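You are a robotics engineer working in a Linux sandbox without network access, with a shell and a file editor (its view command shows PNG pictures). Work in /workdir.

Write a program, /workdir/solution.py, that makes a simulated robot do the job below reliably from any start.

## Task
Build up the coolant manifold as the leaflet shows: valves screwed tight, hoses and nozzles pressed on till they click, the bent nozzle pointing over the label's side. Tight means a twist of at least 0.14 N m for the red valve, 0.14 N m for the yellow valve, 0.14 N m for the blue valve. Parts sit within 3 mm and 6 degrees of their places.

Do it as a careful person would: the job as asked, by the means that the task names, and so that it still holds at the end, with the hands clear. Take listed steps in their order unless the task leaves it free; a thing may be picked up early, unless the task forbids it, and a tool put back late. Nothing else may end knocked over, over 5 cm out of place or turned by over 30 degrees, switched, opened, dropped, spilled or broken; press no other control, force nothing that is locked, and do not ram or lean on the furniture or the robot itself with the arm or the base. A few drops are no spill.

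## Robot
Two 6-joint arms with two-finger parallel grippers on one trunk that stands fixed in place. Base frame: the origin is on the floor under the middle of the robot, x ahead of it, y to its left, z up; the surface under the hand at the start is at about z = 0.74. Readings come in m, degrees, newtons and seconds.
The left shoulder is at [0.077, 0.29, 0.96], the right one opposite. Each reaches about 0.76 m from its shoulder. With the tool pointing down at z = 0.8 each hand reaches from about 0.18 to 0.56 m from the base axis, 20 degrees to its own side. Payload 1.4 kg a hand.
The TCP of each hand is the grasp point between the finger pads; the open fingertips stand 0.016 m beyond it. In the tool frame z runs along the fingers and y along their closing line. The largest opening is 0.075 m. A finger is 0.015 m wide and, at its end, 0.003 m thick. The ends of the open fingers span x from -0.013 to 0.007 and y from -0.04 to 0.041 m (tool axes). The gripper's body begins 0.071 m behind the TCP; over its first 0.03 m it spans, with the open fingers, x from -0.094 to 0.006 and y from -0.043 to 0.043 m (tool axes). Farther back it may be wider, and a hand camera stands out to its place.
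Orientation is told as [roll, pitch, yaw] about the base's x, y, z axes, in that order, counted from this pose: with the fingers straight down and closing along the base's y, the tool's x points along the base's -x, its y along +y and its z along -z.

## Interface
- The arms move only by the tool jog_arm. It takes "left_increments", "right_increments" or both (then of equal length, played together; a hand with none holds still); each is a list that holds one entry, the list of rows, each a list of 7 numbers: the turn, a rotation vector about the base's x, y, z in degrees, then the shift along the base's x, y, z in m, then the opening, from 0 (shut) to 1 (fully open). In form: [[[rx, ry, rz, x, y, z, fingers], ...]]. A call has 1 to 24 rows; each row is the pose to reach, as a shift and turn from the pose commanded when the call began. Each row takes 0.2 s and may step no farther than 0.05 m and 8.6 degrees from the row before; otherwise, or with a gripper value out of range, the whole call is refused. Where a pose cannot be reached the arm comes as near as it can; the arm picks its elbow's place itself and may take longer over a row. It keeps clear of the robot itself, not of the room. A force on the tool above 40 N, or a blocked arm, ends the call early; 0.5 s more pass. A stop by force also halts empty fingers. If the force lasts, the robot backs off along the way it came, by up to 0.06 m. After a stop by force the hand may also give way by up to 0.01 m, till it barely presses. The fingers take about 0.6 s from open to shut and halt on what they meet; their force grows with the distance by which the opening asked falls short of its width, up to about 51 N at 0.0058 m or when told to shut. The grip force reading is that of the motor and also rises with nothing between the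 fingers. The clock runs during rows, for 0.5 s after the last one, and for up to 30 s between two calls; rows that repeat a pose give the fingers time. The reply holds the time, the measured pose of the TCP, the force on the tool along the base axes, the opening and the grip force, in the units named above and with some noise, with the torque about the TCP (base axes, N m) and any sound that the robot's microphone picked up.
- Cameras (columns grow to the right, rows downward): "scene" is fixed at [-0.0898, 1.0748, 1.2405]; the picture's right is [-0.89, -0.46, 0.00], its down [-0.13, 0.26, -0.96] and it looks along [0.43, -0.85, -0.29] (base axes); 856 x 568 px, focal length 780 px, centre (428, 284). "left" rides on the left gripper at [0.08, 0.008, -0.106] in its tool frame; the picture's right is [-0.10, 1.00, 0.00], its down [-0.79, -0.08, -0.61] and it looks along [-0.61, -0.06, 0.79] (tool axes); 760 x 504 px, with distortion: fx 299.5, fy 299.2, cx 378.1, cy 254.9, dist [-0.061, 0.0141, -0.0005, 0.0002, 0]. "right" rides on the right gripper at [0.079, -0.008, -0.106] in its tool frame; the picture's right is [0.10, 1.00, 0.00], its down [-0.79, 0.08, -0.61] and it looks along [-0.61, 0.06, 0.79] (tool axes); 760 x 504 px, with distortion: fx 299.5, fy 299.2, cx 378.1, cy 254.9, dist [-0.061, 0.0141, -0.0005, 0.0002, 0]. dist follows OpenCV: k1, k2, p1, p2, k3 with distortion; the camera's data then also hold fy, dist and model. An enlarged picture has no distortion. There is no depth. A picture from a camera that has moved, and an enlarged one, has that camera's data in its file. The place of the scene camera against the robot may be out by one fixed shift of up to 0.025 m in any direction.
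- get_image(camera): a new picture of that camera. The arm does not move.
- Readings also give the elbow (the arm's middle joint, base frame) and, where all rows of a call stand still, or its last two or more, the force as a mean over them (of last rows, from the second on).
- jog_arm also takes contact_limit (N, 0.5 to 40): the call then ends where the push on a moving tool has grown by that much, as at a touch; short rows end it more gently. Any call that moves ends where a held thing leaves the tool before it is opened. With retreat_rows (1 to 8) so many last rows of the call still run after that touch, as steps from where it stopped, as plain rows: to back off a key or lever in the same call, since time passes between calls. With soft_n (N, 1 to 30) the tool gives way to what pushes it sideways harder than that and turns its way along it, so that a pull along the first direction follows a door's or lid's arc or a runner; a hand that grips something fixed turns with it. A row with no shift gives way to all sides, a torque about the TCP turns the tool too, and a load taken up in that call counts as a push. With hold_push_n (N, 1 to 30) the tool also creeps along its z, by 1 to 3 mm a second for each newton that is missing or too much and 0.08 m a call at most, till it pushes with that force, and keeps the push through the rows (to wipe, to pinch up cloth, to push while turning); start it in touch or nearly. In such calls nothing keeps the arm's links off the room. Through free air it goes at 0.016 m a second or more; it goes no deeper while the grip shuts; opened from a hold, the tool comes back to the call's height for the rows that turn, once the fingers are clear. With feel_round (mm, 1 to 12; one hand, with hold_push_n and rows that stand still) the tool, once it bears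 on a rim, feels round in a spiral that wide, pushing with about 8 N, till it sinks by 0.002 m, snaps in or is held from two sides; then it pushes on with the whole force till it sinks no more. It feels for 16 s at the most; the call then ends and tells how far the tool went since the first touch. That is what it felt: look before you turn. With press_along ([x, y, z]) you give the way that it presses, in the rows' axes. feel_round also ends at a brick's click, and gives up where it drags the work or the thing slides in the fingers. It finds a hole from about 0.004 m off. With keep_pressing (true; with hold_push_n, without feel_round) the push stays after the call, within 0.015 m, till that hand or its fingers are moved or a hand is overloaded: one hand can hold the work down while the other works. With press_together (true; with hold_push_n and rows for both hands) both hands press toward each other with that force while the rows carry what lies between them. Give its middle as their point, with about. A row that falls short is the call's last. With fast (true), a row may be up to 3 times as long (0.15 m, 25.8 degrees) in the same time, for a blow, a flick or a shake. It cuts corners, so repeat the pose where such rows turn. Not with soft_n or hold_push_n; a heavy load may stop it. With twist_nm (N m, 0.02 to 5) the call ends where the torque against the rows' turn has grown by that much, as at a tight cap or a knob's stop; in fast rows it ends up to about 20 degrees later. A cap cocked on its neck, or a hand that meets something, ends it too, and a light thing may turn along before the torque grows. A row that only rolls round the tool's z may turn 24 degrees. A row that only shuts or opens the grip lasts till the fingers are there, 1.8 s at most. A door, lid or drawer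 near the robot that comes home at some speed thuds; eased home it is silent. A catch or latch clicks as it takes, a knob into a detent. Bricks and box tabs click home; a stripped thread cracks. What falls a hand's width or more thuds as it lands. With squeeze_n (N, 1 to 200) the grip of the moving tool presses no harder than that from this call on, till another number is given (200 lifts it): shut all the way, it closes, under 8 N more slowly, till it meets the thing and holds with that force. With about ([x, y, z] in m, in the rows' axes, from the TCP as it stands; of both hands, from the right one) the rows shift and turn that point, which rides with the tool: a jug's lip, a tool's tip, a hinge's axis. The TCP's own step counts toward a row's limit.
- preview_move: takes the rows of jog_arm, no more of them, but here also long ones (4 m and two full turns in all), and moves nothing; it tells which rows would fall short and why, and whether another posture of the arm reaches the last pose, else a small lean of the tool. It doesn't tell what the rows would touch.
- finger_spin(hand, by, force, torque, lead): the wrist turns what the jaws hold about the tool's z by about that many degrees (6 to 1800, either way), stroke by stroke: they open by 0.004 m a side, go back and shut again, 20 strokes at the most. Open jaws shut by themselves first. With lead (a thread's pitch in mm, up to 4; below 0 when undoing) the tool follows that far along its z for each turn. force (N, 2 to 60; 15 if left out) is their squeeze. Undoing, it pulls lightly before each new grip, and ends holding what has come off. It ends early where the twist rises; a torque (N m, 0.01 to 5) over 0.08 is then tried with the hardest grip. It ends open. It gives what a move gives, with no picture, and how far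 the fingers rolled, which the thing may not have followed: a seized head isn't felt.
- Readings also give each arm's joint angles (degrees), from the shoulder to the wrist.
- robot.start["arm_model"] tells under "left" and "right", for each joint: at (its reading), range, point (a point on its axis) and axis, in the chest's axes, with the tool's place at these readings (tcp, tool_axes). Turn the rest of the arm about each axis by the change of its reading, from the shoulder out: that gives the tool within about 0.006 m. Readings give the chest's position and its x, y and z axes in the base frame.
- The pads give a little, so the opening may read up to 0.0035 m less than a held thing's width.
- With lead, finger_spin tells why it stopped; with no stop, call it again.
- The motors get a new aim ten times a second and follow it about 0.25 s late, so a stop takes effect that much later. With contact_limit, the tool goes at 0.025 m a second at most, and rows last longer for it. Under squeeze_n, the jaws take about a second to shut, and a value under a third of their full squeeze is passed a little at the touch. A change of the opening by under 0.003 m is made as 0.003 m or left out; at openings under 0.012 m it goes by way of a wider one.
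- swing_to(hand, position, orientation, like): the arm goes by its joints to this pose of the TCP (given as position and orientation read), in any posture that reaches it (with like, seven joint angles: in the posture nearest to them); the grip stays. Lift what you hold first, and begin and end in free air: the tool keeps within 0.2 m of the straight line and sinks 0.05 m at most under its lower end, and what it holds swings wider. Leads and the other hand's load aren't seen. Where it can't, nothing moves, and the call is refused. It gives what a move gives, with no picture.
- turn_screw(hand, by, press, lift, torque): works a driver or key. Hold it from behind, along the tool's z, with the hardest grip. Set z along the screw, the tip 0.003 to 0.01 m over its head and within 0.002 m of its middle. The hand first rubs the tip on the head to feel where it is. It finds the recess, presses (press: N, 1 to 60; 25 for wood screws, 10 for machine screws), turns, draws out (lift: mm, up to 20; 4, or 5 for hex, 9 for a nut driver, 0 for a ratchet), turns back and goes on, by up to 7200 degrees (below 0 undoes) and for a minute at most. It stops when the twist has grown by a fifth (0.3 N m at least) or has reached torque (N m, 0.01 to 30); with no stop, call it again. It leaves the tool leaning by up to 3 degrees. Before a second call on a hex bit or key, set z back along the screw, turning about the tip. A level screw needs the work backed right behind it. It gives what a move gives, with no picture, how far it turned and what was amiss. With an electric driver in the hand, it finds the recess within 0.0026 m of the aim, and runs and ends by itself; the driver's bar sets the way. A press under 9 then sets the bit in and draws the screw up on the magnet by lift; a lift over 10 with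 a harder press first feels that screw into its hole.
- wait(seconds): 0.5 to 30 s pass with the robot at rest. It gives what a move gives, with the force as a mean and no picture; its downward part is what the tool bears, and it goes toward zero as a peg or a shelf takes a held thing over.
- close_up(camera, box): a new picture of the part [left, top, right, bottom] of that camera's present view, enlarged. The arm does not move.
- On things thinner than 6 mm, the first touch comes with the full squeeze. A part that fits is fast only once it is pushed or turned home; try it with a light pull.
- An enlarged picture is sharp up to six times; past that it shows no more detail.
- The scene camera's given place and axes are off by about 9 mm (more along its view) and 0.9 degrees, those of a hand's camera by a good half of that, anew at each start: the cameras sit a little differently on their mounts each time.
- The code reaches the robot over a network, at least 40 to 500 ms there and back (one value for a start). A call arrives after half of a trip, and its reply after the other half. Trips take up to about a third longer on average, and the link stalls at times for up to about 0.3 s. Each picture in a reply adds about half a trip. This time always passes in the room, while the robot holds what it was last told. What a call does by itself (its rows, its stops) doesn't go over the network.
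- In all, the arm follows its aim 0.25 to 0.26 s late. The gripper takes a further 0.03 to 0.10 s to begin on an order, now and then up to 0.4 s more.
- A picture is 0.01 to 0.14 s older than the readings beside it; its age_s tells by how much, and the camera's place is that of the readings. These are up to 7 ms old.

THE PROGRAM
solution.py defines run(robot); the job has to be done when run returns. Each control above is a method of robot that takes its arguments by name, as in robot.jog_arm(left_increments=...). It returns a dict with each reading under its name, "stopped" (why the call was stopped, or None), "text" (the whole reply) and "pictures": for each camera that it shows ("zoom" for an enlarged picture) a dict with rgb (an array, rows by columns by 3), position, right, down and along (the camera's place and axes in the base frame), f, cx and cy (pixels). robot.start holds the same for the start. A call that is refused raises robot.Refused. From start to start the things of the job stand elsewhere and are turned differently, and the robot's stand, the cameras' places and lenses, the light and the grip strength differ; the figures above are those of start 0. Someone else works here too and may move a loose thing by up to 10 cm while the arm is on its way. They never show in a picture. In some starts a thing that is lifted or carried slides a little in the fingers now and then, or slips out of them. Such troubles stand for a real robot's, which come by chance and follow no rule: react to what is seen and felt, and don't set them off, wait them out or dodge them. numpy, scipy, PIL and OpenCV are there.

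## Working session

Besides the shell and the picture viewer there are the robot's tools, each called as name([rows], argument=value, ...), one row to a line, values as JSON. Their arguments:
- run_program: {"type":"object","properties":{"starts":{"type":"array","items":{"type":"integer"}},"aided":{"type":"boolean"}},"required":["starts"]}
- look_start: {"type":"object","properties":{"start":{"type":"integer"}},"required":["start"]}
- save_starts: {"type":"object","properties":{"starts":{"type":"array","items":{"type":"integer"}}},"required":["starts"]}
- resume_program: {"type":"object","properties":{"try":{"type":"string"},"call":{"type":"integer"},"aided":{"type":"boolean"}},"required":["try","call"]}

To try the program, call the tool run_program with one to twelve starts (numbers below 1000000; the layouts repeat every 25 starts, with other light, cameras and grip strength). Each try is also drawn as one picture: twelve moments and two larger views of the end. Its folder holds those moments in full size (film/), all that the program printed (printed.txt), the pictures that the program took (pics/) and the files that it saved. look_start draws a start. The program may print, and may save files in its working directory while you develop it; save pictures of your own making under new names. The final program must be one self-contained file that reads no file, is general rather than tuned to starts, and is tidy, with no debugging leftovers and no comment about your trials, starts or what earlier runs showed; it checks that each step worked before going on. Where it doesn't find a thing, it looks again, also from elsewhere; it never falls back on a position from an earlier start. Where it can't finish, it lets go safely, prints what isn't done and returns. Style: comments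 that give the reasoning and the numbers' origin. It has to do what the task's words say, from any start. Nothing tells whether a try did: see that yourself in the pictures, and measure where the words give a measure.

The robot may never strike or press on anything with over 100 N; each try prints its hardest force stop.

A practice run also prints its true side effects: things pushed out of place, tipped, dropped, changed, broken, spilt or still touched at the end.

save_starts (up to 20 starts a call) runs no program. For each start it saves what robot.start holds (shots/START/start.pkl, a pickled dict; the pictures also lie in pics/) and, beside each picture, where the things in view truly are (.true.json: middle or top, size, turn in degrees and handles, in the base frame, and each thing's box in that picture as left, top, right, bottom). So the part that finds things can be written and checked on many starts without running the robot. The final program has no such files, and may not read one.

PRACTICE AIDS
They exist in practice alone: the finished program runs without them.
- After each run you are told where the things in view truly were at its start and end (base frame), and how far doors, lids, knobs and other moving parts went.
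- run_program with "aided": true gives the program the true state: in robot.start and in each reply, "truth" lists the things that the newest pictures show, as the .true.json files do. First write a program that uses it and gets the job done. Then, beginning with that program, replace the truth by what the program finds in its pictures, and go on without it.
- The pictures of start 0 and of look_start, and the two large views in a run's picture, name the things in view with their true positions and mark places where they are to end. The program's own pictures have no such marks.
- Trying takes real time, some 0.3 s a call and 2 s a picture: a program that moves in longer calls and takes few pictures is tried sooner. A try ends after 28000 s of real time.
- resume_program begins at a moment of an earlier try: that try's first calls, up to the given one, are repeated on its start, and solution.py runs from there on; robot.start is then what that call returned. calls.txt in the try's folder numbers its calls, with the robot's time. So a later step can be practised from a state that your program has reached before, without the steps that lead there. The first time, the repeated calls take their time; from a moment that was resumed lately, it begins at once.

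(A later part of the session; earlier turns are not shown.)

```bash
cd /workdir/dev; cat job.py
```

```text
from plan import *
#BEGIN
RING_POINTS = np.vstack([points for points, _ in RINGS])


class Trouble(Exception):
    """A step did not work; the job goes on from what is then seen and felt."""


class Eyes:
    """Moving the arms about the bench, and measuring with their cameras."""

    def __init__(self, robot):
        self.latest = dict(robot.start)
        self.arms = []
        self.arms += [Arm(robot, hand, self.latest, self.arms) for hand in SIDE]
        self.calibration = Calibration(self.arms)
        self.world = World(self.calibration)
        self.last_seen, self.lost, self.fast = {}, set(KINDS), set()

    def route(self, arm, q):
        balls = [padded(hand_balls(gap)) for gap in {arm.gap, arm.gap if arm.load else arm.opening * 0.075}]
        return self.world.route(arm, q, np.vstack(balls + ([balls_of(arm.load, arm.hold)] if arm.load else [])))

    def park(self, arm):
        home = PARK * [SIDE[arm.hand], 1, 1, 1, 1, 1]
        if np.abs(arm.q - home).max() > 12:
            arm.follow(self.route(arm, home) if self.calibration.place is not None else [home])

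    def travel(self, arm, T, hold=2):
        """Go to this pose round all that is known to be in the way, with the other arm parked."""
        self.park(self.arms[arm is self.arms[0]])
        q = arm.joints(T)
        for limit in (1.5, 2.5, 5):
            arm.follow(self.route(arm, q), hold=hold)
            self.check_load(arm)
            if np.abs(arm.q - q).max() < limit:
                return
            note('travel missed', arm.q - q)
            arm.anchored = False
        raise Trouble('the %s arm does not get through' % arm.hand)

    def check_load(self, arm):
        if arm.load and arm.gap < 0.003:
            kind, arm.load = arm.load, None
            self.last_seen[kind] = arm.tool[:3, 3]
            self.lose(kind, 'is not in the fingers')

    def lose(self, kind, how):
        """The part has to be sought; till it is found, its old place still counts as taken."""
        self.lost.add(kind)
        self.fast.discard(kind)
        raise Trouble('the %s %s' % (kind.name, how))

    def calibrate(self, arm):
        """Five enlarged pictures of the rings, from postures as unlike each other as can be."""
        rng, n = np.random.default_rng(0), 4000
        R = (turned(UP, rng.uniform(-80, 80, n)) @ turned([1.0, 0, 0], rng.uniform(-35, 35, n))
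             @ turned([0, -1.0, 0], rng.uniform(-10, 60, n)) @ DOWN)
        camera = self.world.manifold[:3, 3] + 0.035 * UP - (R @ unit([-0.25, 0, 1])) * rng.uniform(0.24, 0.34, (n, 1))
        T = pose(R, camera - R @ arm.mount[:3, 3])
        q, margin = arm.ik(T)
        q = q[(margin > 12) & (q[:, 2] > 45) & (T[:, 2, 3] > 0.93) & (camera[:, 2] > 0.92) & (T[:, 0, 3] > 0.27)]
        used = [sighting[0] for sighting in self.calibration.sightings[arm]] + [arm.q]
        for _ in range(5):
            used.append(q[np.linalg.norm(q[:, None] - np.array(used), axis=2).min(1).argmax()])
        for q in sorted(used[-5:], key=lambda q: q[5]):
            arm.follow([q], hold=3)
            view = arm.look(apply(self.world.manifold, RING_POINTS), 0.03 if len(self.calibration.sightings[arm]) < 3 else 0.015)
            rings = find_rings(view)
            if rings:
                self.calibration.add(view, *rings)

    def survey(self):
        """Each arm looks over its half of the bench and measures its own errors; then the parts and all else are mapped."""
        views = []
        self.park(self.arms[0])
        for arm in self.arms:
            self.park(self.arms[arm is self.arms[0]])
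            own = []
            for T in viewpoints(arm):
                arm.follow([ik(arm.hand, T)[0]], hold=3)
                own.append(arm.look())
                rings = find_rings(own[-1])
                if rings:
                    self.calibration.add(own[-1], *rings)
            arm.tips = find_tips(own)
            if self.calibration.place is None:
                raise Trouble('the manifold was not found')
            self.calibrate(arm)
            views += own
        self.take_stock(views)

    def fixed_mask(self, view, pixels=2):
        return grown(silhouette(view, self.world.fixed_body(), inv(view.camera) @ self.world.manifold), pixels)

    def note_place(self, kind, T):
        """Enter where a part is: standing on its seat, or loose."""
        world, own = self.world, inv(self.world.manifold) @ T
        for places in (world.loose, world.placed):
            places.pop(kind, None)
        if np.linalg.norm(own[:3, 3] - resting(kind)[:3, 3]) < 0.009 and own[2, 2] > 0.9:
            world.placed[kind] = resting(kind, turn_of(own))
        else:
            world.loose[kind] = T
        self.last_seen[kind] = apply(T, kind.middle)
        self.lost.discard(kind)

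    def take_stock(self, views):
        for kind, seen in find_parts([(view, view.hidden | self.fixed_mask(view)) for view in views], KINDS).items():
            self.note_place(kind, seen.pose)
        for view in views:
            known = self.fixed_mask(view, 0)
            for kind, T in self.world.loose.items():
                known |= silhouette(view, kind.body, inv(view.camera) @ T)
            self.world.clutter.add(view, grown(known, 3) | grown(view.hidden, 3))

    def search(self, kind):
        """Look for a part that is not where it was, first near that place and then all over the bench."""
        spot, views = self.last_seen.setdefault(kind, self.world.manifold[:3, 3]), []
        alike = [other for other in KINDS if other.colour == kind.colour and other not in self.world.built]
        seats = {kind: [self.world.manifold @ resting(kind, turn) for turn in range(0, 1 if kind.round else 360, 30)]}
        for arm in sorted(self.arms, key=lambda arm: -SIDE[arm.hand] * spot[1]):
            arm.opening = 1.0
            poses = [shifted(T, 0.03 * UP) for T in viewpoints(arm)]
            for T in sorted(poses, key=lambda T: -unit(apply(inv(T @ arm.mount), spot)) @ unit([0, -0.25, 1])):
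                self.travel(arm, T, hold=3)
                view = arm.look()
                views.append((view, view.hidden | self.fixed_mask(view)))
                show('search', view, [], views[-1][1])
                seen = find_parts(views, alike, seats).get(kind) if len(views) > 1 else None
                if seen and seen.good and all(np.linalg.norm(apply(T, other.middle) - seen.middle) > 0.018 or len(views) > 8
                                              for other, T in self.world.loose.items() if other not in self.lost):
                    note('found', kind.name, 1000 * seen.middle, 1000 * (seen.middle - spot), np.round([seen.cover, seen.edges, seen.support], 2))
                    self.note_place(kind, seen.pose)
                    return self.world.clutter.forget(apply(seen.pose, kind.points))
        raise Trouble('the %s is nowhere to be seen' % kind.name)

    def sight(self, arm, kind):
        """Measure a loose part in an enlarged picture of where it should be."""
        T = self.world.loose[kind]
        view = arm.look(apply(T, kind.points), 0.018)
        hidden = view.hidden | self.fixed_mask(view)
        middle = apply(inv(view.camera) @ T, kind.middle)
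        starts = inv(view.camera) @ T, Patch(view, middle, hidden).slide(kind, T, 10)[1]
        seen = max((refine(kind, view, X, hidden, degrees=[4, 4, 10], metres=[0.005, 0.005, 0.0025], first=5) for X in starts),
                   key=lambda seen: seen.merit)
        if min(seen.cover, seen.edges) < 0.7 or not kind.round:
            note('doubt', np.round([seen.cover, seen.edges, seen.visible], 2))
            others = identify(view, view.project(middle), [kind], hidden) + [refine(kind, view, seen.X, hidden, degrees=12, first=5)]
            seen = max([seen] + others, key=lambda seen: seen.merit)
        show('sight', view, [(kind.body, seen.X)], hidden)
        note('sight', kind.name, seen.good, np.round([seen.cover, seen.edges, seen.visible], 2), np.round(1000 * (seen.middle - apply(T, kind.middle)), 1), 'tilt', round(np.degrees(np.arccos(seen.pose[2, 2]))), 'z', round(1000 * seen.middle[2], 1))
        if not seen.good:
            self.lose(kind, 'is not where it was')
        self.note_place(kind, seen.pose)

    def feel(self, arm, view, hidden=0, again=False):
        """Measure how the part sits in the fingers, which hold its axis in the plane midway between them. The first
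        picture, over the plain bench, is the surest; later ones only follow a slide or a turn between the pads."""
        kind, H = arm.load, arm.hold
        if not again:
            H = pose(Rotation.align_vectors([H[:3, 2] * [1, 0, 1]], [H[:3, 2]])[0].as_matrix() @ H[:3, :3], H[:3, 3] * [1, 0, 1])
        across, pad, zero = H[1, :3], apply(inv(H), [PAD, 0, 0.004]), np.zeros(3)
        depth = np.cross(across, UP)
        # Its freedoms, per degree and mm: a turn between the pads, about its axis and out of their plane; three shifts.
        ways = np.array([np.radians(np.r_[axis, np.cross(pad, axis)]) for axis in (across, UP, depth)]
                        + [np.r_[zero, axis] / 1000 for axis in (UP, depth, across)])
        wide, narrow = np.array([[5, 6, 1, 3, 3, 0.7], [1.5, 0.5, 0.03, 2, 0.15, 0.02]]) * [1, 0.01 if kind.round else 1, 1, 1, 1, 1]
        hidden = silhouette(view, gripper(view.gap, 0.5), inv(arm.mount)) | hidden
        best = None
        for swing, slide, sigma in [(0, 0, narrow)] * again + [(*start, wide) for start in ((0, 0), (-12, 0), (12, 0), (0, -6), (0, 6), (-25, 0), (25, 0))]:
            X = nudge(inv(arm.mount) @ H, swing * ways[0] + slide * ways[3])
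            tried = fit([(view, hidden)], kind.body, X, (ways.T * sigma ** 2) @ ways, reaches(view, X, 4, 3))
            best = tried if best is None or tried[2] > best[2] + (0.25 if again else 0.08) else best
            if best[2] > (0.4 if again else 0.8):
                break
        X, covariance, share = best
        show('held', view, [(kind.body, X)], hidden)
        note('held', kind.name, round(share, 2), np.round(np.linalg.solve(ways.T, departure(H, arm.mount @ X)), 1), 'gap', arm.gap)
        if share > 0.4:
            arm.hold = arm.mount @ X
        elif not again:
            raise Trouble('the %s sits oddly in the fingers' % kind.name)

    def locate(self, view, M, kind, hidden):
        """The manifold's pose as this picture shows it round the part's seat, starting from M."""
        centre = seat_of(kind)
        X = inv(view.camera) @ M @ centre
        body = placed([piece for piece in self.world.fixed_body() if piece[1]], inv(centre))
        X1, covariance, share = align(view, hidden, body, X)
        show('seat', view, [(body, X1)], hidden)
        note('  seat', round(share, 2), np.round(1000 * departure(X, X1), 1), np.round(1000 * np.sqrt(np.diag(covariance))[3:], 1))
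        return view.camera @ X1 @ inv(centre) if share > 0.4 else M

    def aim(self, arm, M, apart=True):
        """One enlarged picture of the held part and of what it goes onto, so that the arm's errors cancel between them."""
        kind = arm.load
        target = apply(M @ seat_of(kind), lathe([(-25, 16), (10, 16)], 8))
        view = arm.look(np.vstack([target, apply(arm.tool @ arm.hold, kind.points)]), 0.008)
        if apart:
            self.feel(arm, view, grown(silhouette(view, self.world.fixed_body(), inv(view.camera) @ M), 5), again=True)
        return self.locate(view, M, kind, grown(view.hidden | silhouette(view, kind.body, inv(arm.mount) @ arm.hold), 3))

    def gauge(self, arm, kind, M):
        """Measure a part that stands on its seat, not yet fast; returns the manifold's pose as this arm sees it."""
        guess = self.world.placed[kind]
        view = arm.look(np.vstack([apply(M @ guess, kind.points), apply(M @ guess, lathe([(-20, 16)], 8))]), 0.008)
        whole = placed([piece for piece in self.world.fixed_body() if piece[1]], inv(guess)) + kind.body
        X = inv(view.camera) @ M @ guess
        X = align(view, view.hidden, whole, X)[0]
        M = self.locate(view, view.camera @ X @ inv(guess), kind, grown(view.hidden | silhouette(view, kind.body, X), 5))
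        X = inv(view.camera) @ M @ guess
        lean, off = (1, 0.0007) if kind in self.fast else (3, 0.0015)
        prior = spread([lean, lean, 0.01 if kind.round else 12], [off, off, 0.003])
        starts = [pose(p=dz * UP) for dz in (0, -0.002, 0.002)] if kind.round else about_z([0, -7, 7, -20, 20])
        X, _, share = max((fit([(view, view.hidden)], kind.body, X @ start, prior, reaches(view, X, 3)) for start in starts), key=lambda tried: tried[2])
        if kind is NOZZLES[2]:
            note('  mouth', mouth_turn(view, X))
            X = X @ about_z(mouth_turn(view, X))
        cover = Patch(view, X[:3, 3], view.hidden).judge(kind.body, X)[1]
        show('gauge', view, [(kind.body, X)], view.hidden)
        if share < 0.4 or cover < 0.3:
            note('gauge failed', share, cover)
            self.lose(kind, 'no longer stands on its seat')
        # Distances along the line of sight are the least sure, so the part is moved along it onto the seat's axis.
        T, eye = inv(M) @ view.camera @ X, apply(inv(M), view.camera[:3, 3])
        sight, off = apply(T, kind.middle) - eye, T[:3, 3] - seat_of(kind)[:3, 3]
        T = self.world.placed[kind] = shifted(T, -sight * (off[:2] @ sight[:2]) / (sight[:2] @ sight[:2] + 0.02 ** 2))
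        note('gauge', np.round([share, cover], 2), np.round(1000 * off, 1), np.round(1000 * (T[:3, 3] - seat_of(kind)[:3, 3]), 1), 'tilt', round(np.degrees(np.arccos(min(1, T[2, 2]))), 1), 'turn', round(turn_of(T), 1))
        return M


def reaches(view, X, *first):
    """How far (pixels) to seek edges in each round of a fit: these millimetres first, then ever less."""
    return [max(3, round(mm * view.f[0] / X[2, 3] / 1000)) for mm in (*first, 2, 1.2, 0.7, 0.4, 0)]


def align(view, hidden, body, X):
    """Fit something that stands about where X has it, starting both there and from where its colours match best."""
    starts = X, Patch(view, X[:3, 3], hidden).match(body, X, 6)[1]
    return max((fit([(view, hidden)], body, start, spread(0.8, 0.003), reaches(view, X, 3), X) for start in starts), key=lambda tried: tried[2])


def mouth_turn(view, X):
    """A spout that points at the camera hardly shows in the outline, but its mouth does: a dark spot 4.8 mm across in
    the blue. Gives the turn from X that this spot tells, or 0 if it is not in sight."""
    blue = view.map('blue') > 0.5
    count, labels, stats, centres = cv2.connectedComponentsWithStats((~blue).astype(np.uint8), connectivity=4)
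    eye, per_mm = inv(X), view.f[0] / X[2, 3] / 1000
    for k in np.flatnonzero((stats[:, 4] > 4 * per_mm ** 2) & (stats[:, 4] < 35 * per_mm ** 2)):
        ray = eye[:3, :3] @ view.ray(centres[k])
        x, y, _ = 1000 * eye[:3, 3] + ray * (SPOUT_HEIGHT - 1000 * eye[2, 3]) / ray[2]
        if abs(np.hypot(x, y) - SPOUT_LENGTH) < 4 and view.rgb[labels == k, 2].mean() < 0.6 * view.rgb[blue, 2].mean():
            return np.degrees(np.arctan2(-y, -x))
    return 0.0


def turn_of(T):
    return np.degrees(np.arctan2(T[1, 0], T[0, 0]))


def viewpoints(arm):
    side = SIDE[arm.hand]
    return [tool_pose(np.multiply(p, [1, side, 1]), heading * side, lean) for p, heading, lean in SURVEY]
```

```bash
cd /workdir/dev; cat hands.py
```

```text
from job import *
#BEGIN
class Hands(Eyes):
    """The single steps of the work."""

    def pick(self, kind, plan):
        """Take a loose part by the grasp that plan gives, which is chosen anew after each close look at the part."""
        choice = plan(self.world, self.arms, kind)
        arm = choice.arm
        for looks in range(4):
            T = self.world.loose[kind]
            tool = T @ choice.G
            over = shifted(tool, max(0.045, apply(T, kind.points)[:, 2].max() + 0.02 - lowest_corner(tool, choice.gap)) * UP)
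            off = departure(arm.tool, over)
            if looks and np.linalg.norm(off[3:]) < 0.02 and np.linalg.norm(off[:3]) < 0.25:
                break
            arm.opening = min(1.0, (choice.gap + 0.025) / 0.075)
            self.travel(arm, over, hold=3)
            self.sight(arm, kind)
            choice = plan(self.world, [arm], kind, arm.tool)
            if not choice:
                raise Trouble('the %s lies otherwise than it seemed to' % kind.name)
        else:
            raise Trouble('no steady grasp was found on the %s' % kind.name)
        note('pick', kind.name, arm.hand, 'cost', round(choice.cost, 1), 'gap', choice.gap, 'slant', round(np.degrees(np.arcsin(tool[2, 1]))), 'lean', round(np.degrees(np.arccos(-choice.G[2, 2]))), 'q', arm.ik(tool)[0].round())
        arm.opening, way = choice.gap / 0.075, way_in(tool)
        start = max(0.022, (over[2, 3] - tool[2, 3]) - 0.025)
        for height, tolerance, tries in ((start, 0.002, 3), (0.008, 0.003, 1), (0.0, 0.0013, 2)):
            arm.settle(shifted(tool, height * way), tolerance=tolerance, tries=tries)
            note('  down', np.round(1000 * arm.miss(shifted(tool, height * way)), 1), self.latest['stopped'] or '', arm.force)
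        arm.grip(0.0, rows=3, squeeze_n=200)
        note('  shut', arm.gap, choice.width, np.round(1000 * arm.miss(tool), 1), arm.force)
        hold = inv(arm.tool) @ T
        hold[1, 3] -= apply(hold, choice.G[2, 3] * UP)[1]
        if arm.gap < 0.003:
            arm.grip(choice.gap)
            arm.line(over)
            raise Trouble('the fingers missed the %s' % kind.name)
        arm.load, arm.hold = kind, hold
        del self.world.loose[kind]
        arm.line(shifted(arm.tool, 0.06 * UP), step=0.012, hold=2)
        self.check_load(arm)
        return arm

    def lay_aside(self, arm):
        """Lay the held part on a free place before the manifold, turned so that it can be taken for fitting."""
        kind = arm.load
        T = plan_laying(self.world, self.arms, arm, kind, arm.hold)
        if T is None:
            raise Trouble('there is no room to lay the %s down' % kind.name)
        tool = T @ inv(arm.hold)
        note('lay', kind.name, 1000 * apply(T, kind.middle), 'heading', round(np.degrees(np.arctan2(T[1, 2], T[0, 2]))), 'q', arm.ik(tool)[0].round())
        self.travel(arm, shifted(tool, 0.035 * UP), hold=1)
        for height in (0.012, 0.005, 0.001):
            arm.settle(shifted(tool, height * UP), tolerance=0.001, tries=1)
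        note('  laid', np.round(1000 * arm.miss(tool), 1), arm.force)
        arm.relax()
        self.check_load(arm)
        self.note_place(kind, arm.tool @ arm.hold)
        arm.load = None
        arm.grip(arm.gap + 0.007, rows=2)
        arm.opening = min(1.0, (arm.gap + 0.010) / 0.075)
        arm.line(shifted(arm.tool, 0.045 * way_in(arm.tool)), step=0.012)

    def put(self, arm):
        """Set the held part into its port or onto its ball, see that it has gone in, and let it stand there."""
        kind = arm.load
        self.feel(arm, arm.look(apply(arm.tool @ arm.hold, kind.points), 0.008))
        cost, turn = fitting(self.world, arm, kind, inv(arm.hold)[None])
        note('put', kind.name, cost, turn)
        if not np.isfinite(cost[0]):
            raise Trouble('the %s cannot be fitted as it is held' % kind.name)
        M, seat = self.world.manifold, seat_of(kind) @ about_z(turn[0])
        mouth, rest, arm.clicked = DEPTHS[kind.family], RESTS[kind.family], False

        def goal(height):
            return shifted(M @ seat @ inv(arm.hold), height * UP)

        def go(height, **options):
            arm.settle(goal(height), arm.hold[:3, 3], **options)
            self.check_load(arm)
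            note('  at %.0f' % (1000 * height), 1000 * error(), arm.force, 'click' * arm.clicked)

        def error():
            return (arm.tool @ arm.hold - M @ seat)[:3, 3]

        self.travel(arm, goal(mouth + 0.028), hold=1)
        go(mouth + 0.012, tolerance=0.003, tries=2)
        M, touched = self.aim(arm, M), False
        for _ in range(6):
            go(mouth + 0.004, tolerance=0.001, tries=3)
            M = self.aim(arm, M, apart=not touched)
            for _ in range(3):
                go(mouth + 0.0015, tolerance=0.0009, tries=2)
                if np.linalg.norm(error()[:2]) < 0.0012:
                    break
            for height in np.linspace(mouth, rest - 0.002, 4 if kind.family == 'hose' else 3)[1:]:
                go(height, tolerance=0.0005, tries=1)
            for force in (2, 4):
                if error()[2] > rest + 0.0015:
                    press = arm.bearing(goal(rest), arm.hold[:3, 3])
                    arm.play([press(force)] * 2 + [press(0.5)], hold=1)
                    note('  nudged', force, 1000 * error(), arm.force, 'click' * arm.clicked)
            M = self.aim(arm, M, apart=False)
            off = error()
            note('  in?', 1000 * off)
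            if arm.clicked or off[2] < rest + 0.0025 and np.linalg.norm(off[:2]) < 0.005:
                if kind.family == 'nozzle':
                    self.press(arm, M @ seat)
                return self.let_go(arm, M, kind.round)
            if off[2] < mouth - 0.001:
                # It has jammed part way, and the mouth's chamfer has led it to the middle: so that is where to aim.
                arm.hold = inv(arm.tool) @ shifted(arm.tool @ arm.hold, -np.clip(off, -0.003, 0.003) * [1, 1, 0])
                touched = True
            arm.line(shifted(arm.tool, (mouth + 0.005 - off[2]) * UP), hold=1)
        arm.line(shifted(arm.tool, 0.03 * UP))
        raise Trouble('the %s does not go onto its seat' % kind.name)

    def let_go(self, arm, M, judge=True):
        """Let go of a part on its seat, and judge it if it has clicked."""
        kind, turn = arm.load, turn_of(inv(M) @ arm.tool @ arm.hold)
        if arm.clicked and kind.family != 'valve':
            self.fast.add(kind)
        self.world.placed[kind] = seat_of(kind) @ about_z(turn) if kind in self.fast else resting(kind, turn)
        self.last_seen[kind], arm.load = apply(arm.tool @ arm.hold, kind.middle), None
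        arm.relax()
        arm.grip(TOP_GAP, rows=2)
        if judge and kind in self.fast:
            self.gauge(arm, kind, M)
            self.approve(arm, kind)

    def approve(self, arm, kind):
        """A part is done if it has clicked, and was seen to sit and to point right within half of what the task allows."""
        T = self.world.placed[kind]
        if kind in self.fast and (T - seat_of(kind))[2, 3] < 0.0018 and (kind.round or abs(off_turn(kind, turn_of(T))) < 2.5):
            self.world.built[kind] = seat_of(kind) @ about_z(turn_of(self.world.placed.pop(kind)))
            self.withdraw(arm)
        return kind in self.world.built

    def withdraw(self, arm):
        arm.line(shifted(arm.tool, 0.055 * way_out(arm.tool)), step=0.012)

    def straddle(self, arm, kind, G, M):
        """Bring the open fingers round a standing part, to the grasp G; the part is measured on the way."""
        def goal():
            return M @ shifted(seat_of(kind), (self.world.placed[kind] - seat_of(kind))[2, 3] * UP) @ G

        off = departure(arm.tool, goal())
        if np.linalg.norm(off[3:]) > 0.03 or np.linalg.norm(off[:3]) > 0.6:
            for other in self.arms:
                if np.linalg.norm((other.tool - goal())[:3, 3]) < 0.05:
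                    self.withdraw(other)
            out = way_out(goal()) * (kind.length - G[2, 3] + 0.025)
            arm.opening = WIDE_GAP / 0.075
            self.travel(arm, shifted(goal(), out), hold=3)
            M = self.gauge(arm, kind, M)
            arm.opening = TOP_GAP / 0.075
            arm.settle(shifted(goal(), 0.5 * out), tolerance=0.003, tries=2)
        arm.line(goal(), step=0.01, hold=2)
        if arm.miss(goal())[2] > 0.012:
            self.withdraw(arm)
            raise Trouble('a finger has come down on the %s' % kind.name)
        return self.gauge(arm, kind, M)

    def nearest_arm(self, kind):
        place = apply(self.world.manifold, seat_of(kind)[:3, 3])
        return min(self.arms, key=lambda arm: np.linalg.norm(arm.tool[:3, 3] - place))

    def screw(self, kind):
        """Turn a valve down stroke by stroke, till the fingers slip on it under a twist well over the one asked for."""
        plan = plan_screwing(self.world, self.arms, kind, self.nearest_arm(kind))
        if not plan:
            raise Trouble('there is no room to turn the %s' % kind.name)
        arm, lean, first, last = plan
        note('screw', kind.name, arm.hand, lean, first, last)
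        seat, heading = seat_of(kind), np.clip(turn_of(inv(self.world.manifold) @ arm.tool @ pose(DOWN)), last + 30, first - 30)
        M = self.straddle(arm, kind, grasp(heading, lean, VALVE_HOLD, across=-0.006), self.world.manifold)
        gauged = heading

        def height():
            return (self.world.placed[kind] - seat)[2, 3]

        def sweep(to, below=0.0, **options):
            """Turn the hand about the valve to this heading; gives the twist that it meets there."""
            nonlocal heading
            headings = np.linspace(heading, to, 2 + int(abs(to - heading) / 7.8))[1:]
            tool = M @ seat @ grasp(headings, lean + 0 * headings, VALVE_HOLD + height() - below + 0 * headings, across=-0.006)
            heading = to if arm.follow(arm.ik(tool)[0], **options) else turn_of(inv(M) @ arm.tool @ pose(DOWN))
            return arm.twist((M @ seat)[:3, 3])

        def stroke(free, squeeze):
            """One stroke, pressing 1.5 mm down so that the thread takes; whether it ended tight. Slipping fingers walk off
            the valve, so within 1.2 mm of home the twist is read every 35 degrees. It has to be high twice running."""
            sweep(first, hold=1)
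            arm.opening, high, options = 0.0, 0, dict(first=2, squeeze_n=squeeze)
            while heading > last + 5 and high < 2:
                leg = min(heading - last, 15 if high else max(35, 360 * (height() - 0.0012) / PITCH))
                twist = sweep(heading - leg, 0.0015, hold=1, **options) - free
                note('  leg', round(leg), round(twist, 2), arm.gap, arm.force, 1000 * (arm.tool - M @ seat @ grasp(heading, lean, VALVE_HOLD + height(), across=-0.006))[:3, 3])
                if arm.gap < 0.012:
                    break
                high, options = high + 1 if twist > TIGHT else 0, {}
                self.world.placed[kind][2, 3] -= np.clip(height(), 0, PITCH * leg / 360)
            arm.grip(VALVE_GAP)
            return high == 2

        free = np.clip(sweep(heading - 25, hold=1), 0, 0.15)
        note('  free', round(free, 2))
        for squeeze in (38, 38, 45, 50, 50):
            tight = any(stroke(free, squeeze) for _ in range(2 + int(height() / PITCH * 360 / (first - last))))
            sweep(gauged, hold=2)
            M = self.gauge(arm, kind, M)
            if tight and height() < 0.0015:
                self.world.built[kind] = seat
                del self.world.placed[kind]
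                return self.withdraw(arm)
            self.world.placed[kind][2, 3] = seat[2, 3] + np.clip(height(), 0, 0.006)
        raise Trouble('the %s does not come tight' % kind.name)

    def press(self, arm, seat):
        """Press the held part down in ever harder pulses till it clicks. If it never does, a light pull tells whether
        it is fast all the same. A nozzle gives to a pull by some millimetres, so it gets a last push after that."""
        kind, point = arm.load, arm.hold[:3, 3]
        before = apply(arm.tool, point)
        press = arm.bearing(pose(arm.tool[:3, :3], arm.tool[:3, 3] + (seat[:3, 3] - before) * [1, 1, 0]), point)
        for force in (14, 18, 22, 26, 30)[kind.family == 'hose':]:
            arm.play([press(force)] * 3 + [press(1)])
            note('  pressed', force, 1000 * (apply(arm.tool, point) - before), arm.force, 'click' * arm.clicked, arm.gap)
            self.check_load(arm)
            if arm.clicked or kind in self.fast:
                return
            if seat[2, 3] - apply(arm.tool, point)[2] > 0.008:
                break
        low = apply(arm.tool, point)[2]
        arm.play([press(0), press(-3), press(-6)], hold=2, step=0.02)
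        note('  pulled', round(1000 * (apply(arm.tool, point)[2] - low), 1), arm.force, self.latest['stopped'] or '', arm.gap)
        self.check_load(arm)
        if apply(arm.tool, point)[2] - low > 0.006:
            self.world.placed.pop(kind, None)
            arm.line(shifted(arm.tool, 0.02 * UP), hold=2)
            raise Trouble('the %s came off at a light pull' % kind.name)
        arm.play([press(0)] + [press(18)] * 3 + [press(1)])
        self.fast.add(kind)

    def press_from_above(self, kind):
        """Take a part that stands on its ball from above, turn it to point as it should, and press it home."""
        M, height = self.world.manifold, top_hold(kind)
        for _ in range(6):
            plan = plan_pressing(self.world, self.arms, kind, turn_of(self.world.placed[kind]), self.nearest_arm(kind))
            if not plan:
                break
            arm, lean, start, low, high = plan
            note('above', kind.name, arm.hand, lean, start, low, high)
            M = self.straddle(arm, kind, grasp(start, lean, height, 0.007), M)
            if self.approve(arm, kind):
                return
            T = self.world.placed[kind]
            turn = 0.0 if kind.round else np.clip(-off_turn(kind, turn_of(T)), low - start, high - start)
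            upright = M @ pose(p=T[:3, 3])
            arm.settle(upright @ grasp(start, lean, height, 0.007), tolerance=0.0012, tries=3)
            arm.load, arm.hold, arm.clicked = kind, inv(arm.tool) @ upright @ about_z(turn_of(T)), False
            arm.grip(0.0, rows=3, squeeze_n=200)
            note('  shut', arm.gap, 'turn', round(turn, 1), 1000 * arm.miss(upright @ grasp(start, lean, height, 0.007)))
            self.check_load(arm)
            if abs(turn) > 1:
                tool = upright @ about_z(np.linspace(0, turn, 2 + int(abs(turn) / 7))[1:]) @ inv(upright) @ arm.tool
                arm.follow(arm.ik(shifted(tool, -0.001 * UP))[0], hold=2)
            if kind not in self.fast or (T - seat_of(kind))[2, 3] > 0.001:
                self.press(arm, M @ seat_of(kind))
            self.let_go(arm, M)
            if kind in self.world.built:
                return
        raise Trouble('the %s does not come to sit and point right' % kind.name)


TRIES = 10


class Job(Hands):
    """The order of the work, and what to do when a step fails."""

    def move_aside(self, kind):
        self.lay_aside(self.pick(kind, plan_any))

    def make_room(self, kind, place):
        """Move the loose part that lies nearest to this place, other than this kind."""
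        distances = {other: np.linalg.norm(apply(T, other.middle) - place) for other, T in self.world.loose.items() if other is not kind}
        for other in sorted(distances, key=distances.get):
            if distances[other] < 0.16 and plan_any(self.world, self.arms, other):
                return self.move_aside(other)
        raise Trouble('no hand can get at the %s' % kind.name)

    def pick_early(self):
        """Fetch, while that is still easy, one part that the parts fitted before it would put out of reach."""
        waiting = [kind for kind in KINDS if kind not in self.world.built]
        for n, kind in enumerate(waiting):
            if n and kind in self.world.loose:
                later = self.world.supposing(built={other: seat_of(other) for other in waiting[:n]})
                now, then = plan_any(self.world, self.arms, kind), plan_any(later, self.arms, kind)
                if now and (not then or then.cost > now.cost + 5):
                    note('early', kind.name, now.cost, then and then.cost)
                    self.move_aside(kind)
                    return True
        return False

    def advance(self, kind, tries):
        """One step toward having this part fast, from wherever it is now."""
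        world = self.world
        for arm in self.arms:
            if arm.load:
                return self.lay_aside(arm)
        if self.lost:
            return self.search(min(self.lost, key=KINDS.index))
        if kind in world.placed:
            return self.screw(kind) if kind.family == 'valve' else self.press_from_above(kind)
        if not tries and kind in (VALVES[0], HOSES[0], NOZZLES[0]):
            for _ in range(4):
                if not self.pick_early():
                    break
        direct, other = plan_direct(world, self.arms, kind), plan_any(world, self.arms, kind)
        note('next', kind.name, direct and round(direct.cost, 1), other and round(other.cost, 1))
        if direct and direct.cost < 20 + 8 * tries:
            self.put(self.pick(kind, plan_direct))
        elif not other:
            self.make_room(kind, self.last_seen[kind])
        elif not any(np.isfinite(lean_costs(world, arm, kind, HOLDS[kind.family][0] / 1000)[LEANS > kind.tilt - 40]).any() for arm in self.arms):
            self.make_room(kind, apply(world.manifold, seat_of(kind)[:3, 3]) - [0.08, 0, 0])
        else:
            self.move_aside(kind)

    def build(self):
        for kind in KINDS:
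            for tries in range(TRIES):
                if kind in self.world.built:
                    break
                try:
                    self.advance(kind, tries)
                except Trouble as trouble:
                    print('%s: %s' % (kind.name, trouble))
                    note('TROUBLE', trouble)
                checkpoint(self, '%03d' % STATE['n'])
            if kind not in self.world.built:
                raise Trouble('the %s could not be fitted' % kind.name)
```

```bash
cd /workdir/dev; cat core.py kin.py
```

```text
from shapes import *
import itertools
#BEGIN
BAND = np.array([0.37, 0.42, 0.45, 1.15, 1.15, 0.9])
DRAG = np.array([0, 0.15, 0.125, 0, 0, 0])
BIAS = np.array([0, -0.025, -0.035, 0, -0.15, 0])
STIFFNESS = np.radians([80, 80, 80, 10, 10, 10])
SUBSETS = np.array(list(itertools.product((0, 1), repeat=6)), float)
PARK = np.array([35.0, 0.0, 100.0, 70.0, 0.0, 0.0])
APEX = np.array([0.0047, 0.0025, 0.016])


def rows_between(T0, poses):
    return np.concatenate([rotvec(poses[:, :3, :3] @ T0[:3, :3].T), poses[:, :3, 3] - T0[:3, 3]], 1)


def subdivide(hand, qs, step, turn):
    out = [qs[0]]
    for a, b in zip(qs[:-1], qs[1:]):
        n = 1
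        while True:
            Q = a + np.linspace(0, 1, n + 1)[:, None] * (b - a)
            P = fk(hand, Q)[0]
            over = max(np.linalg.norm(np.diff(P[:, :3, 3], axis=0), axis=1).max() / step,
                       np.linalg.norm(rotvec(P[1:, :3, :3] @ np.swapaxes(P[:-1, :3, :3], 1, 2)), axis=1).max() / turn)
            if over < 1:
                break
            n = max(n + 1, int(n * over))
        out += list(Q[1:])
    return np.array(out)


def between(T0, T1, step=0.01, turn=3.0):
    """Poses along the straight way from T0 to T1, without T0."""
    spin, shift = rotvec(T1[:3, :3] @ T0[:3, :3].T), T1[:3, 3] - T0[:3, 3]
    n = int(np.ceil(max(1, np.linalg.norm(shift) / step, np.linalg.norm(spin) / turn)))
    k = np.arange(1, n + 1)[:, None] / n
    return pose(rot(spin * k) @ T0[:3, :3], T0[:3, 3] + shift * k)


def camera_pose(data):
    u, _, v = np.linalg.svd(np.array([data['right'], data['down'], data['along']]).T)
    return pose(u @ v, data['position'])


class View(Picture):
    """A picture of a hand's camera, with the arm's state when it was taken."""

    def __init__(self, arm, data):
        super().__init__(data, arm.cast)
        self.arm, self.gap, self.way = arm, arm.gap, arm.way
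        self.read = ik(arm.hand, camera_pose(data) @ inv(arm.read_mount))[0]

    @property
    def tool(self):
        return true_tool(self.arm.hand, true_joints(self.read, self.way, self.arm.errors), self.arm.errors)

    @property
    def camera(self):
        return self.tool @ self.arm.mount

    @property
    def hidden(self):
        return silhouette(self, gripper(self.gap, 2.0 if self.arm.tips is not None else 5.0), inv(self.arm.mount))

    def onto(self, uv, z):
        """Where the rays through these pixels meet the level z."""
        C = self.camera
        d = self.ray(uv) @ C[:3, :3].T
        return C[:3, 3] + d * ((z - C[2, 3]) / np.minimum(d[..., 2], -0.02))[..., None]


ERROR_SPREAD = np.array([1.2, 1.2, 1.2, 4, 2, 3] + [0.6] * 3 + [4, 4, 6] + [18, 4, 8])
MASSES = (0.6, 1.0, 0.4, 0.9)
SAG = np.array([0, 0.06, 0.04, 0.2, 0.16, 0])
SLACK = np.array([0, 0, 0, 0.09, 0.13, 0])
PLAY = 0.09


def jacobian(q):
    """Axes and places of the six joints, and the places of the four links' weights."""
    T, elbow, wrist = fk('left', q)
    a = np.radians(q)
    out = np.stack([np.cos(a[..., 0]), np.sin(a[..., 0]), 0 * a[..., 0]], -1)
    across, pitch = np.cross(UP, out), a[..., 1:4].sum(-1, keepdims=True)
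    shoulder = np.array([0.06, 0.3, 0.96]) + 0.02 * out
    hand, centre = (T[..., :3, 3] + T[..., :3, :3] @ p for p in (WRIST_IN_TOOL, [-0.035, 0, -0.1]))
    axes = np.stack([UP + 0 * out, across, across, across, np.cos(pitch) * out - np.sin(pitch) * UP, T[..., :3, 2]], -2)
    places = np.stack([shoulder - 0.02 * out, shoulder, elbow, wrist, hand, hand], -2) - T[..., None, :3, 3]
    weights = np.stack([(shoulder + elbow) / 2, (elbow + wrist) / 2, (wrist + hand) / 2, centre], -2) - T[..., None, :3, 3]
    return axes, places, weights


def gravity(q):
    """The torque (N m) of the links' weight about each joint."""
    axes, places, weights = jacobian(q)
    arms = np.cross(weights[..., None, :, :] - places[..., None, :], -UP)
    carried = np.arange(4) >= np.array([0, 0, 1, 2, 3, 3])[:, None]
    return 9.81 * (np.einsum('...jkc,...jc->...jk', arms, axes) * carried * MASSES).sum(-1)


def yielding(q, lever):
    """For a newton pressed down at this offset from the TCP: the joints' give in degrees, and that point's in mm."""
    axes, places, _ = jacobian(q)
    torque = -np.cross(axes, lever[..., None, :] - places) @ UP
    return torque / STIFFNESS, 1000 * np.radians(torque ** 2 / STIFFNESS).sum(-1)


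def true_joints(read, way, errors):
    load = gravity(read)
    return read + errors[:6] + SAG * (load - [0, 4, 3, 0.5, 0, 0]) + SLACK * np.tanh(load / 0.1) - PLAY * way


def true_tool(hand, q, errors):
    return shifted(fk(hand, q)[0], errors[12:] / 1000)


def true_mount(read_mount, errors):
    return read_mount @ pose(rot(errors[6:9]), errors[9:12] / 1000)


class Arm:
    def __init__(self, robot, hand, latest, both):
        self.robot, self.hand, self.latest, self.both = robot, hand, latest, both
        first = robot.start['pictures'][hand]
        self.read_mount = inv(read_pose(robot.start, hand)) @ camera_pose(first)
        self.cast = colour_cast(first['rgb'])
        self.lens = Picture(first, self.cast)
        self.errors, self.tips = np.zeros(15), None
        self.opening, self.command, self.anchored, self.clicked = 1.0, self.read, False, False
        self.load = self.hold = None
        self.band, self.bias = BAND.copy(), np.zeros(6)

    def call(self, name, **arguments):
        """A stop, or a row out of reach, changes the commanded poses, which are then known only roughly."""
        reply = getattr(self.robot, name)(**arguments)
        self.latest.update(reply)
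        self.clicked |= any(sound in str(reply.get('heard')) for sound in ('snap', 'click'))
        if reply['stopped'] or 'out of reach' in reply['text']:
            note('STOP', reply['stopped'] or 'out of reach', self.read.round())
            for arm in self.both:
                arm.command, arm.anchored = arm.read, False
        return reply

    @property
    def read(self):
        return ik(self.hand, read_pose(self.latest, self.hand))[0]

    @property
    def q(self):
        return true_joints(self.read, self.way, self.errors)

    def friction(self, q):
        """The middle and the half width of the band within which the command moves without moving the joint."""
        load = gravity(q)
        return self.bias + BIAS * load, self.band + DRAG * np.abs(load)

    @property
    def way(self):
        read = self.read
        middle, band = self.friction(read)
        return np.clip((self.command - read - middle) / band, -1, 1)

    @property
    def tool(self):
        return self.fk(self.q)

    def fk(self, q):
        return true_tool(self.hand, q, self.errors)

    def ik(self, T):
        q, margin = ik(self.hand, shifted(T, -self.errors[12:] / 1000))
        read = q - self.errors[:6]
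        return q, np.minimum(margin, np.minimum(read - LIMITS[:, 0], LIMITS[:, 1] - read).min(-1))

    def joints(self, T, point=np.zeros(3)):
        """Joint angles for T. Where the wrist is at its limit the tool leans, but this point of it still gets there."""
        low, high = LIMITS[:, 0] + 2 + np.maximum(self.errors[:6], 0), LIMITS[:, 1] - 2 + np.minimum(self.errors[:6], 0)
        q = np.clip(self.ik(T)[0], low, high)
        for _ in range(3):
            tool, (axes, places, _) = self.fk(q), jacobian(q)
            J = np.radians(np.cross(axes, tool[:3, :3] @ point - places))[:3]
            q[:3] += np.linalg.solve(J @ J.T + 0.0003 ** 2 * np.eye(3), J @ (apply(T, point) - apply(tool, point)))
            q = np.clip(q, low, high)
        return q

    @property
    def mount(self):
        return true_mount(self.read_mount, self.errors)

    @property
    def gap(self):
        return self.latest[self.hand + '_finger_gap']

    @property
    def force(self):
        return np.array(self.latest[self.hand + '_force'])

    def anchor(self):
        """Rows count from the last command. Where that is in doubt, swing to the present pose, which is given outright."""
        if not self.anchored:
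            q = self.read + self.friction(self.read)[0]
            T = fk(self.hand, q)[0]
            angles = Rotation.from_matrix(T[:3, :3] @ DOWN).as_euler('xyz', degrees=True)
            try:
                if not self.call('swing_to', hand=self.hand, position=T[:3, 3].tolist(), orientation=angles.tolist(),
                                 like=list(self.latest[self.hand + '_joint angles']))['stopped']:
                    self.command, self.anchored = q, True
            except self.robot.Refused as refusal:
                note('swing refused', refusal)

    def play(self, commands, step=0.045, turn=8.2, first=0, hold=0, **options):
        """Send a path of joint commands as rows; first and hold are rows that stand still before and after it.
        Returns whether all rows ran as told."""
        self.anchor()
        commands = np.clip(commands, LIMITS[:, 0] + 0.5, LIMITS[:, 1] - 0.5)
        path = subdivide(self.hand, [self.command] + list(commands), step, turn)
        path = np.concatenate([path[:1]] * first + [path] + [path[-1:]] * hold)
        poses = fk(self.hand, path)[0]
        for k in range(0, len(poses) - 1, 24):
            rows = [[*map(float, row), float(self.opening)] for row in rows_between(poses[k], poses[k + 1:k + 25])]
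            self.command = path[k + len(rows)]
            reply = self.call('jog_arm', **{self.hand + '_increments': [rows]}, **options)
            lag(self, path[k + len(rows)], reply)
            if reply['stopped'] or 'out of reach' in reply['text']:
                return False
        return True

    def follow(self, qs, **options):
        """Take the true joints through these angles; each command leads by the friction that it has to overcome."""
        self.anchor()
        start, read, way = self.q, self.read, self.way
        at, lead, commands = start, self.command - read, []
        for q in qs:
            moves = np.abs(q - at) > 0.03
            wanted = np.where(moves, np.sign(q - at), way)
            middle, band = self.friction(q)
            anew = moves & ((wanted * way < 0.6) | (np.abs(q - start) > 3) | (np.abs(lead - middle) > 2 * band))
            lead, at, way = np.where(anew, middle + wanted * band, lead), np.where(moves, q, at), wanted
            commands.append(at - (true_joints(at - self.errors[:6], way, self.errors) - at + self.errors[:6]) + lead)
        done = self.play(commands, **options)
        miss = self.command - self.read - middle - way * band
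        if done and self.anchored and options.get('hold') and np.abs(miss).max() < 1.2:
            miss = miss * (moves & (np.abs(at - start) > 1))
            self.bias, self.band = self.bias + 0.15 * miss, np.clip(self.band + 0.15 * way * miss, 0.4 * BAND, 1.8 * BAND)
        return done

    def line(self, T, step=0.02, turn=5.0, **options):
        return self.follow([self.joints(P) for P in between(self.tool, T, step, turn)], **options)

    def nearest(self, T, point=np.zeros(3), give=0.05):
        """Joint angles that bring this point of the tool to where T has it. A joint that has to turn back lands
        0.22 degrees off, one that goes on 0.07, so joints stay still where a small turn of the tool does as well
        (a turn counts as the way it makes at a lever of give)."""
        q, tool = self.q, self.tool
        axes, places, _ = jacobian(q)
        J = np.radians(np.c_[np.cross(axes, tool[:3, :3] @ point - places), give * axes]).T
        exact = self.joints(T, point) - q
        moves = (np.linalg.pinv(J * SUBSETS[:, None]) @ (J @ exact)) * SUBSETS
        scatter = np.where(np.sign(moves) * self.way > 0.6, 0.07, 0.22) * SUBSETS
        cost = (((moves - exact) @ J.T) ** 2).sum(1) + scatter ** 2 @ (J ** 2).sum(0)
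        return q + moves[cost.argmin()]

    def miss(self, T, point=np.zeros(3)):
        return apply(self.tool, point) - apply(T, point)

    def settle(self, T, point=np.zeros(3), tolerance=0.0008, tries=4, **options):
        """Go the short way to T, and on till the readings agree."""
        for _ in range(tries):
            q = self.nearest(T, point)
            turned = np.linalg.norm(departure(T, self.tool)[:3])
            if np.linalg.norm(self.miss(T, point)) < tolerance and turned < 0.03 or np.abs(q - self.q).max() < 0.03:
                break
            steps = 1 + int(np.linalg.norm(self.miss(T, point)) / 0.012)
            self.follow(np.linspace(self.q, q, steps + 1)[1:], hold=2, **options)

    def bearing(self, T, point):
        """A function that gives the command under which this point of the tool, held at T, presses down with a force."""
        q = self.ik(T)[0]
        per_newton = yielding(q, T[:3, :3] @ point)[0]
        middle, band = self.friction(q)
        rest = q - (self.q - self.read) + middle
        return lambda force: rest + np.sign(per_newton * force) * band * np.minimum(1, np.abs(per_newton) / 0.1) + per_newton * force

    def relax(self):
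        """Take back whatever the command presses with, so that the hand stays put when it lets go."""
        self.play([self.read + self.friction(self.read)[0]])

    def twist(self, point):
        """The torque that the tool meets about the vertical through this point."""
        return (np.array(self.latest[self.hand + '_torque']) + np.cross(self.tool[:3, 3] - point, self.force))[2]

    def grip(self, gap, rows=1, **options):
        self.opening = min(1.0, gap / 0.075)
        self.anchor()
        return self.play([self.command] * rows, **options)

    def look(self, points=None, border=0.01):
        """The whole picture, or an enlargement of the part of it that holds these points."""
        if points is None:
            return View(self, self.call('get_image', camera=self.hand)['pictures'][self.hand])
        P = apply(inv(self.tool @ self.mount), points)
        depth = np.maximum(P[:, 2:], 0.02)
        uv, room = P[:, :2] / depth * self.lens.f + self.lens.centre, border / depth * self.lens.f
        low, high = (uv - room).min(0), (uv + room).max(0)
        half = self.lens.size / 2 * np.clip(((high - low) / self.lens.size).max(), 1 / 6, 1)
        middle = np.clip((low + high) / 2, half, self.lens.size - half)
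        box = [int(v) for v in np.r_[middle - half, middle + half]]
        return View(self, self.call('close_up', camera=self.hand, box=box)['pictures']['zoom'])
import numpy as np, cv2, pickle, time, itertools, copy
from scipy.spatial.transform import Rotation

UP = np.array([0.0, 0.0, 1.0])
TABLE = 0.74
SIDE = {'left': 1.0, 'right': -1.0}
DOWN = np.diag([-1.0, 1.0, -1.0])

def unit(v):
    v = np.asarray(v, float)
    return v / np.linalg.norm(v, axis=-1, keepdims=True)

def rot(vector_deg):
    return Rotation.from_rotvec(vector_deg, degrees=True).as_matrix()

def rotvec(R):
    return Rotation.from_matrix(R).as_rotvec(degrees=True)

def pose(R=None, p=None):
    R = np.eye(3) if R is None else np.asarray(R)
    p = np.zeros(3) if p is None else np.asarray(p)
    T = np.zeros(np.broadcast_shapes(R.shape[:-2], p.shape[:-1]) + (4, 4))
    T[..., :3, :3], T[..., :3, 3], T[..., 3, 3] = R, p, 1.0
    return T

inv = np.linalg.inv

def apply(T, P):
    return np.asarray(P) @ np.swapaxes(T[..., :3, :3], -1, -2) + (T[..., None, :3, 3] if T.ndim > 2 else T[:3, 3])

def shifted(T, d):
    T = T.copy(); T[..., :3, 3] += d
    return T

UPPER, FORE, FORE_BEND, WRIST = 0.264, 0.2522, 13.76, 0.074
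WRIST_IN_TOOL = np.array([-0.044, 0.0, -0.1663])
LIMITS = np.array([[-148, 148], [-88, 118], [13.76, 175], [-88, 81], [-88, 88], [-118, 118]], float)

def fk(hand, q):
    q = np.asarray(q, float)
    a = np.radians(q)
    zero = np.zeros(q.shape[:-1])
    er = np.stack([np.cos(a[..., 0]), np.sin(a[..., 0]), zero], -1)
    et = np.cross(UP, er)
    def ray(t): return np.sin(t)[..., None] * er + np.cos(t)[..., None] * UP
    pitch = a[..., 1] + a[..., 2] + a[..., 3]
    shoulder = np.array([0.06, 0.3 * SIDE[hand], 0.96]) + 0.02 * er
    elbow = shoulder + UPPER * ray(a[..., 1])
    wrist = elbow + FORE * ray(a[..., 1] + a[..., 2] - np.radians(FORE_BEND))
    R = np.stack([ray(pitch + np.pi / 2), et, ray(pitch)], -1)
    R = R @ Rotation.from_euler('XZ', a[..., 4:6].reshape(-1, 2)).as_matrix().reshape(R.shape)
    return pose(R, wrist + WRIST * ray(pitch) - R @ WRIST_IN_TOOL), elbow, wrist

def ik(hand, T):
    R = T[..., :3, :3]
    w = T[..., :3, 3] + R @ WRIST_IN_TOOL - [0.06, 0.3 * SIDE[hand], 0.96]
    q1 = np.arctan2(w[..., 1], w[..., 0])
    er = np.stack([np.cos(q1), np.sin(q1), 0 * q1], -1)
    z = R[..., :, 2]
    q5 = np.arcsin(np.clip(-(z * np.cross(UP, er)).sum(-1), -1, 1))
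    pitch = np.arctan2((z * er).sum(-1), z[..., 2]) % (2 * np.pi)
    n5 = np.cos(pitch)[..., None] * er - np.sin(pitch)[..., None] * UP
    q6 = np.arctan2(-(R[..., :, 1] * n5).sum(-1), (R[..., :, 0] * n5).sum(-1))
    r = np.hypot(w[..., 0], w[..., 1]) - 0.02 - WRIST * np.sin(pitch)
    h = w[..., 2] - WRIST * np.cos(pitch)
    span = np.hypot(r, h)
    bend = np.arccos(np.clip((span ** 2 - UPPER ** 2 - FORE ** 2) / (2 * UPPER * FORE), -1, 1))
    q2 = np.arctan2(r, h) - np.arctan2(FORE * np.sin(bend), UPPER + FORE * np.cos(bend))
    q3 = bend + np.radians(FORE_BEND)
    q = np.degrees(np.stack([q1, q2, q3, pitch - q2 - q3, q5, q6], -1))
    room = np.minimum(q - LIMITS[:, 0], LIMITS[:, 1] - q)
    room[..., 2] = np.minimum(LIMITS[2, 1] - q[..., 2], (UPPER + FORE - span) * 500)
    return q, room.min(-1)

def read_pose(reply, hand):
    R = Rotation.from_euler('xyz', reply[hand + '_orientation'], degrees=True).as_matrix() @ DOWN
    return pose(R, reply[hand + '_position'])

def read_joints(reply, hand):
    a = np.array(reply[hand + '_joint angles'], float)
    s = -SIDE[hand]
    return np.array([s * a[0], a[1], a[3], a[4], s * (a[5] - 90), s * a[6]])

def tool_pose(p, heading=0.0, lean=0.0, side=0.0):
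    return pose(rot([0, 0, heading]) @ rot([side, 0, 0]) @ rot([0, -lean, 0]) @ DOWN, p)
```

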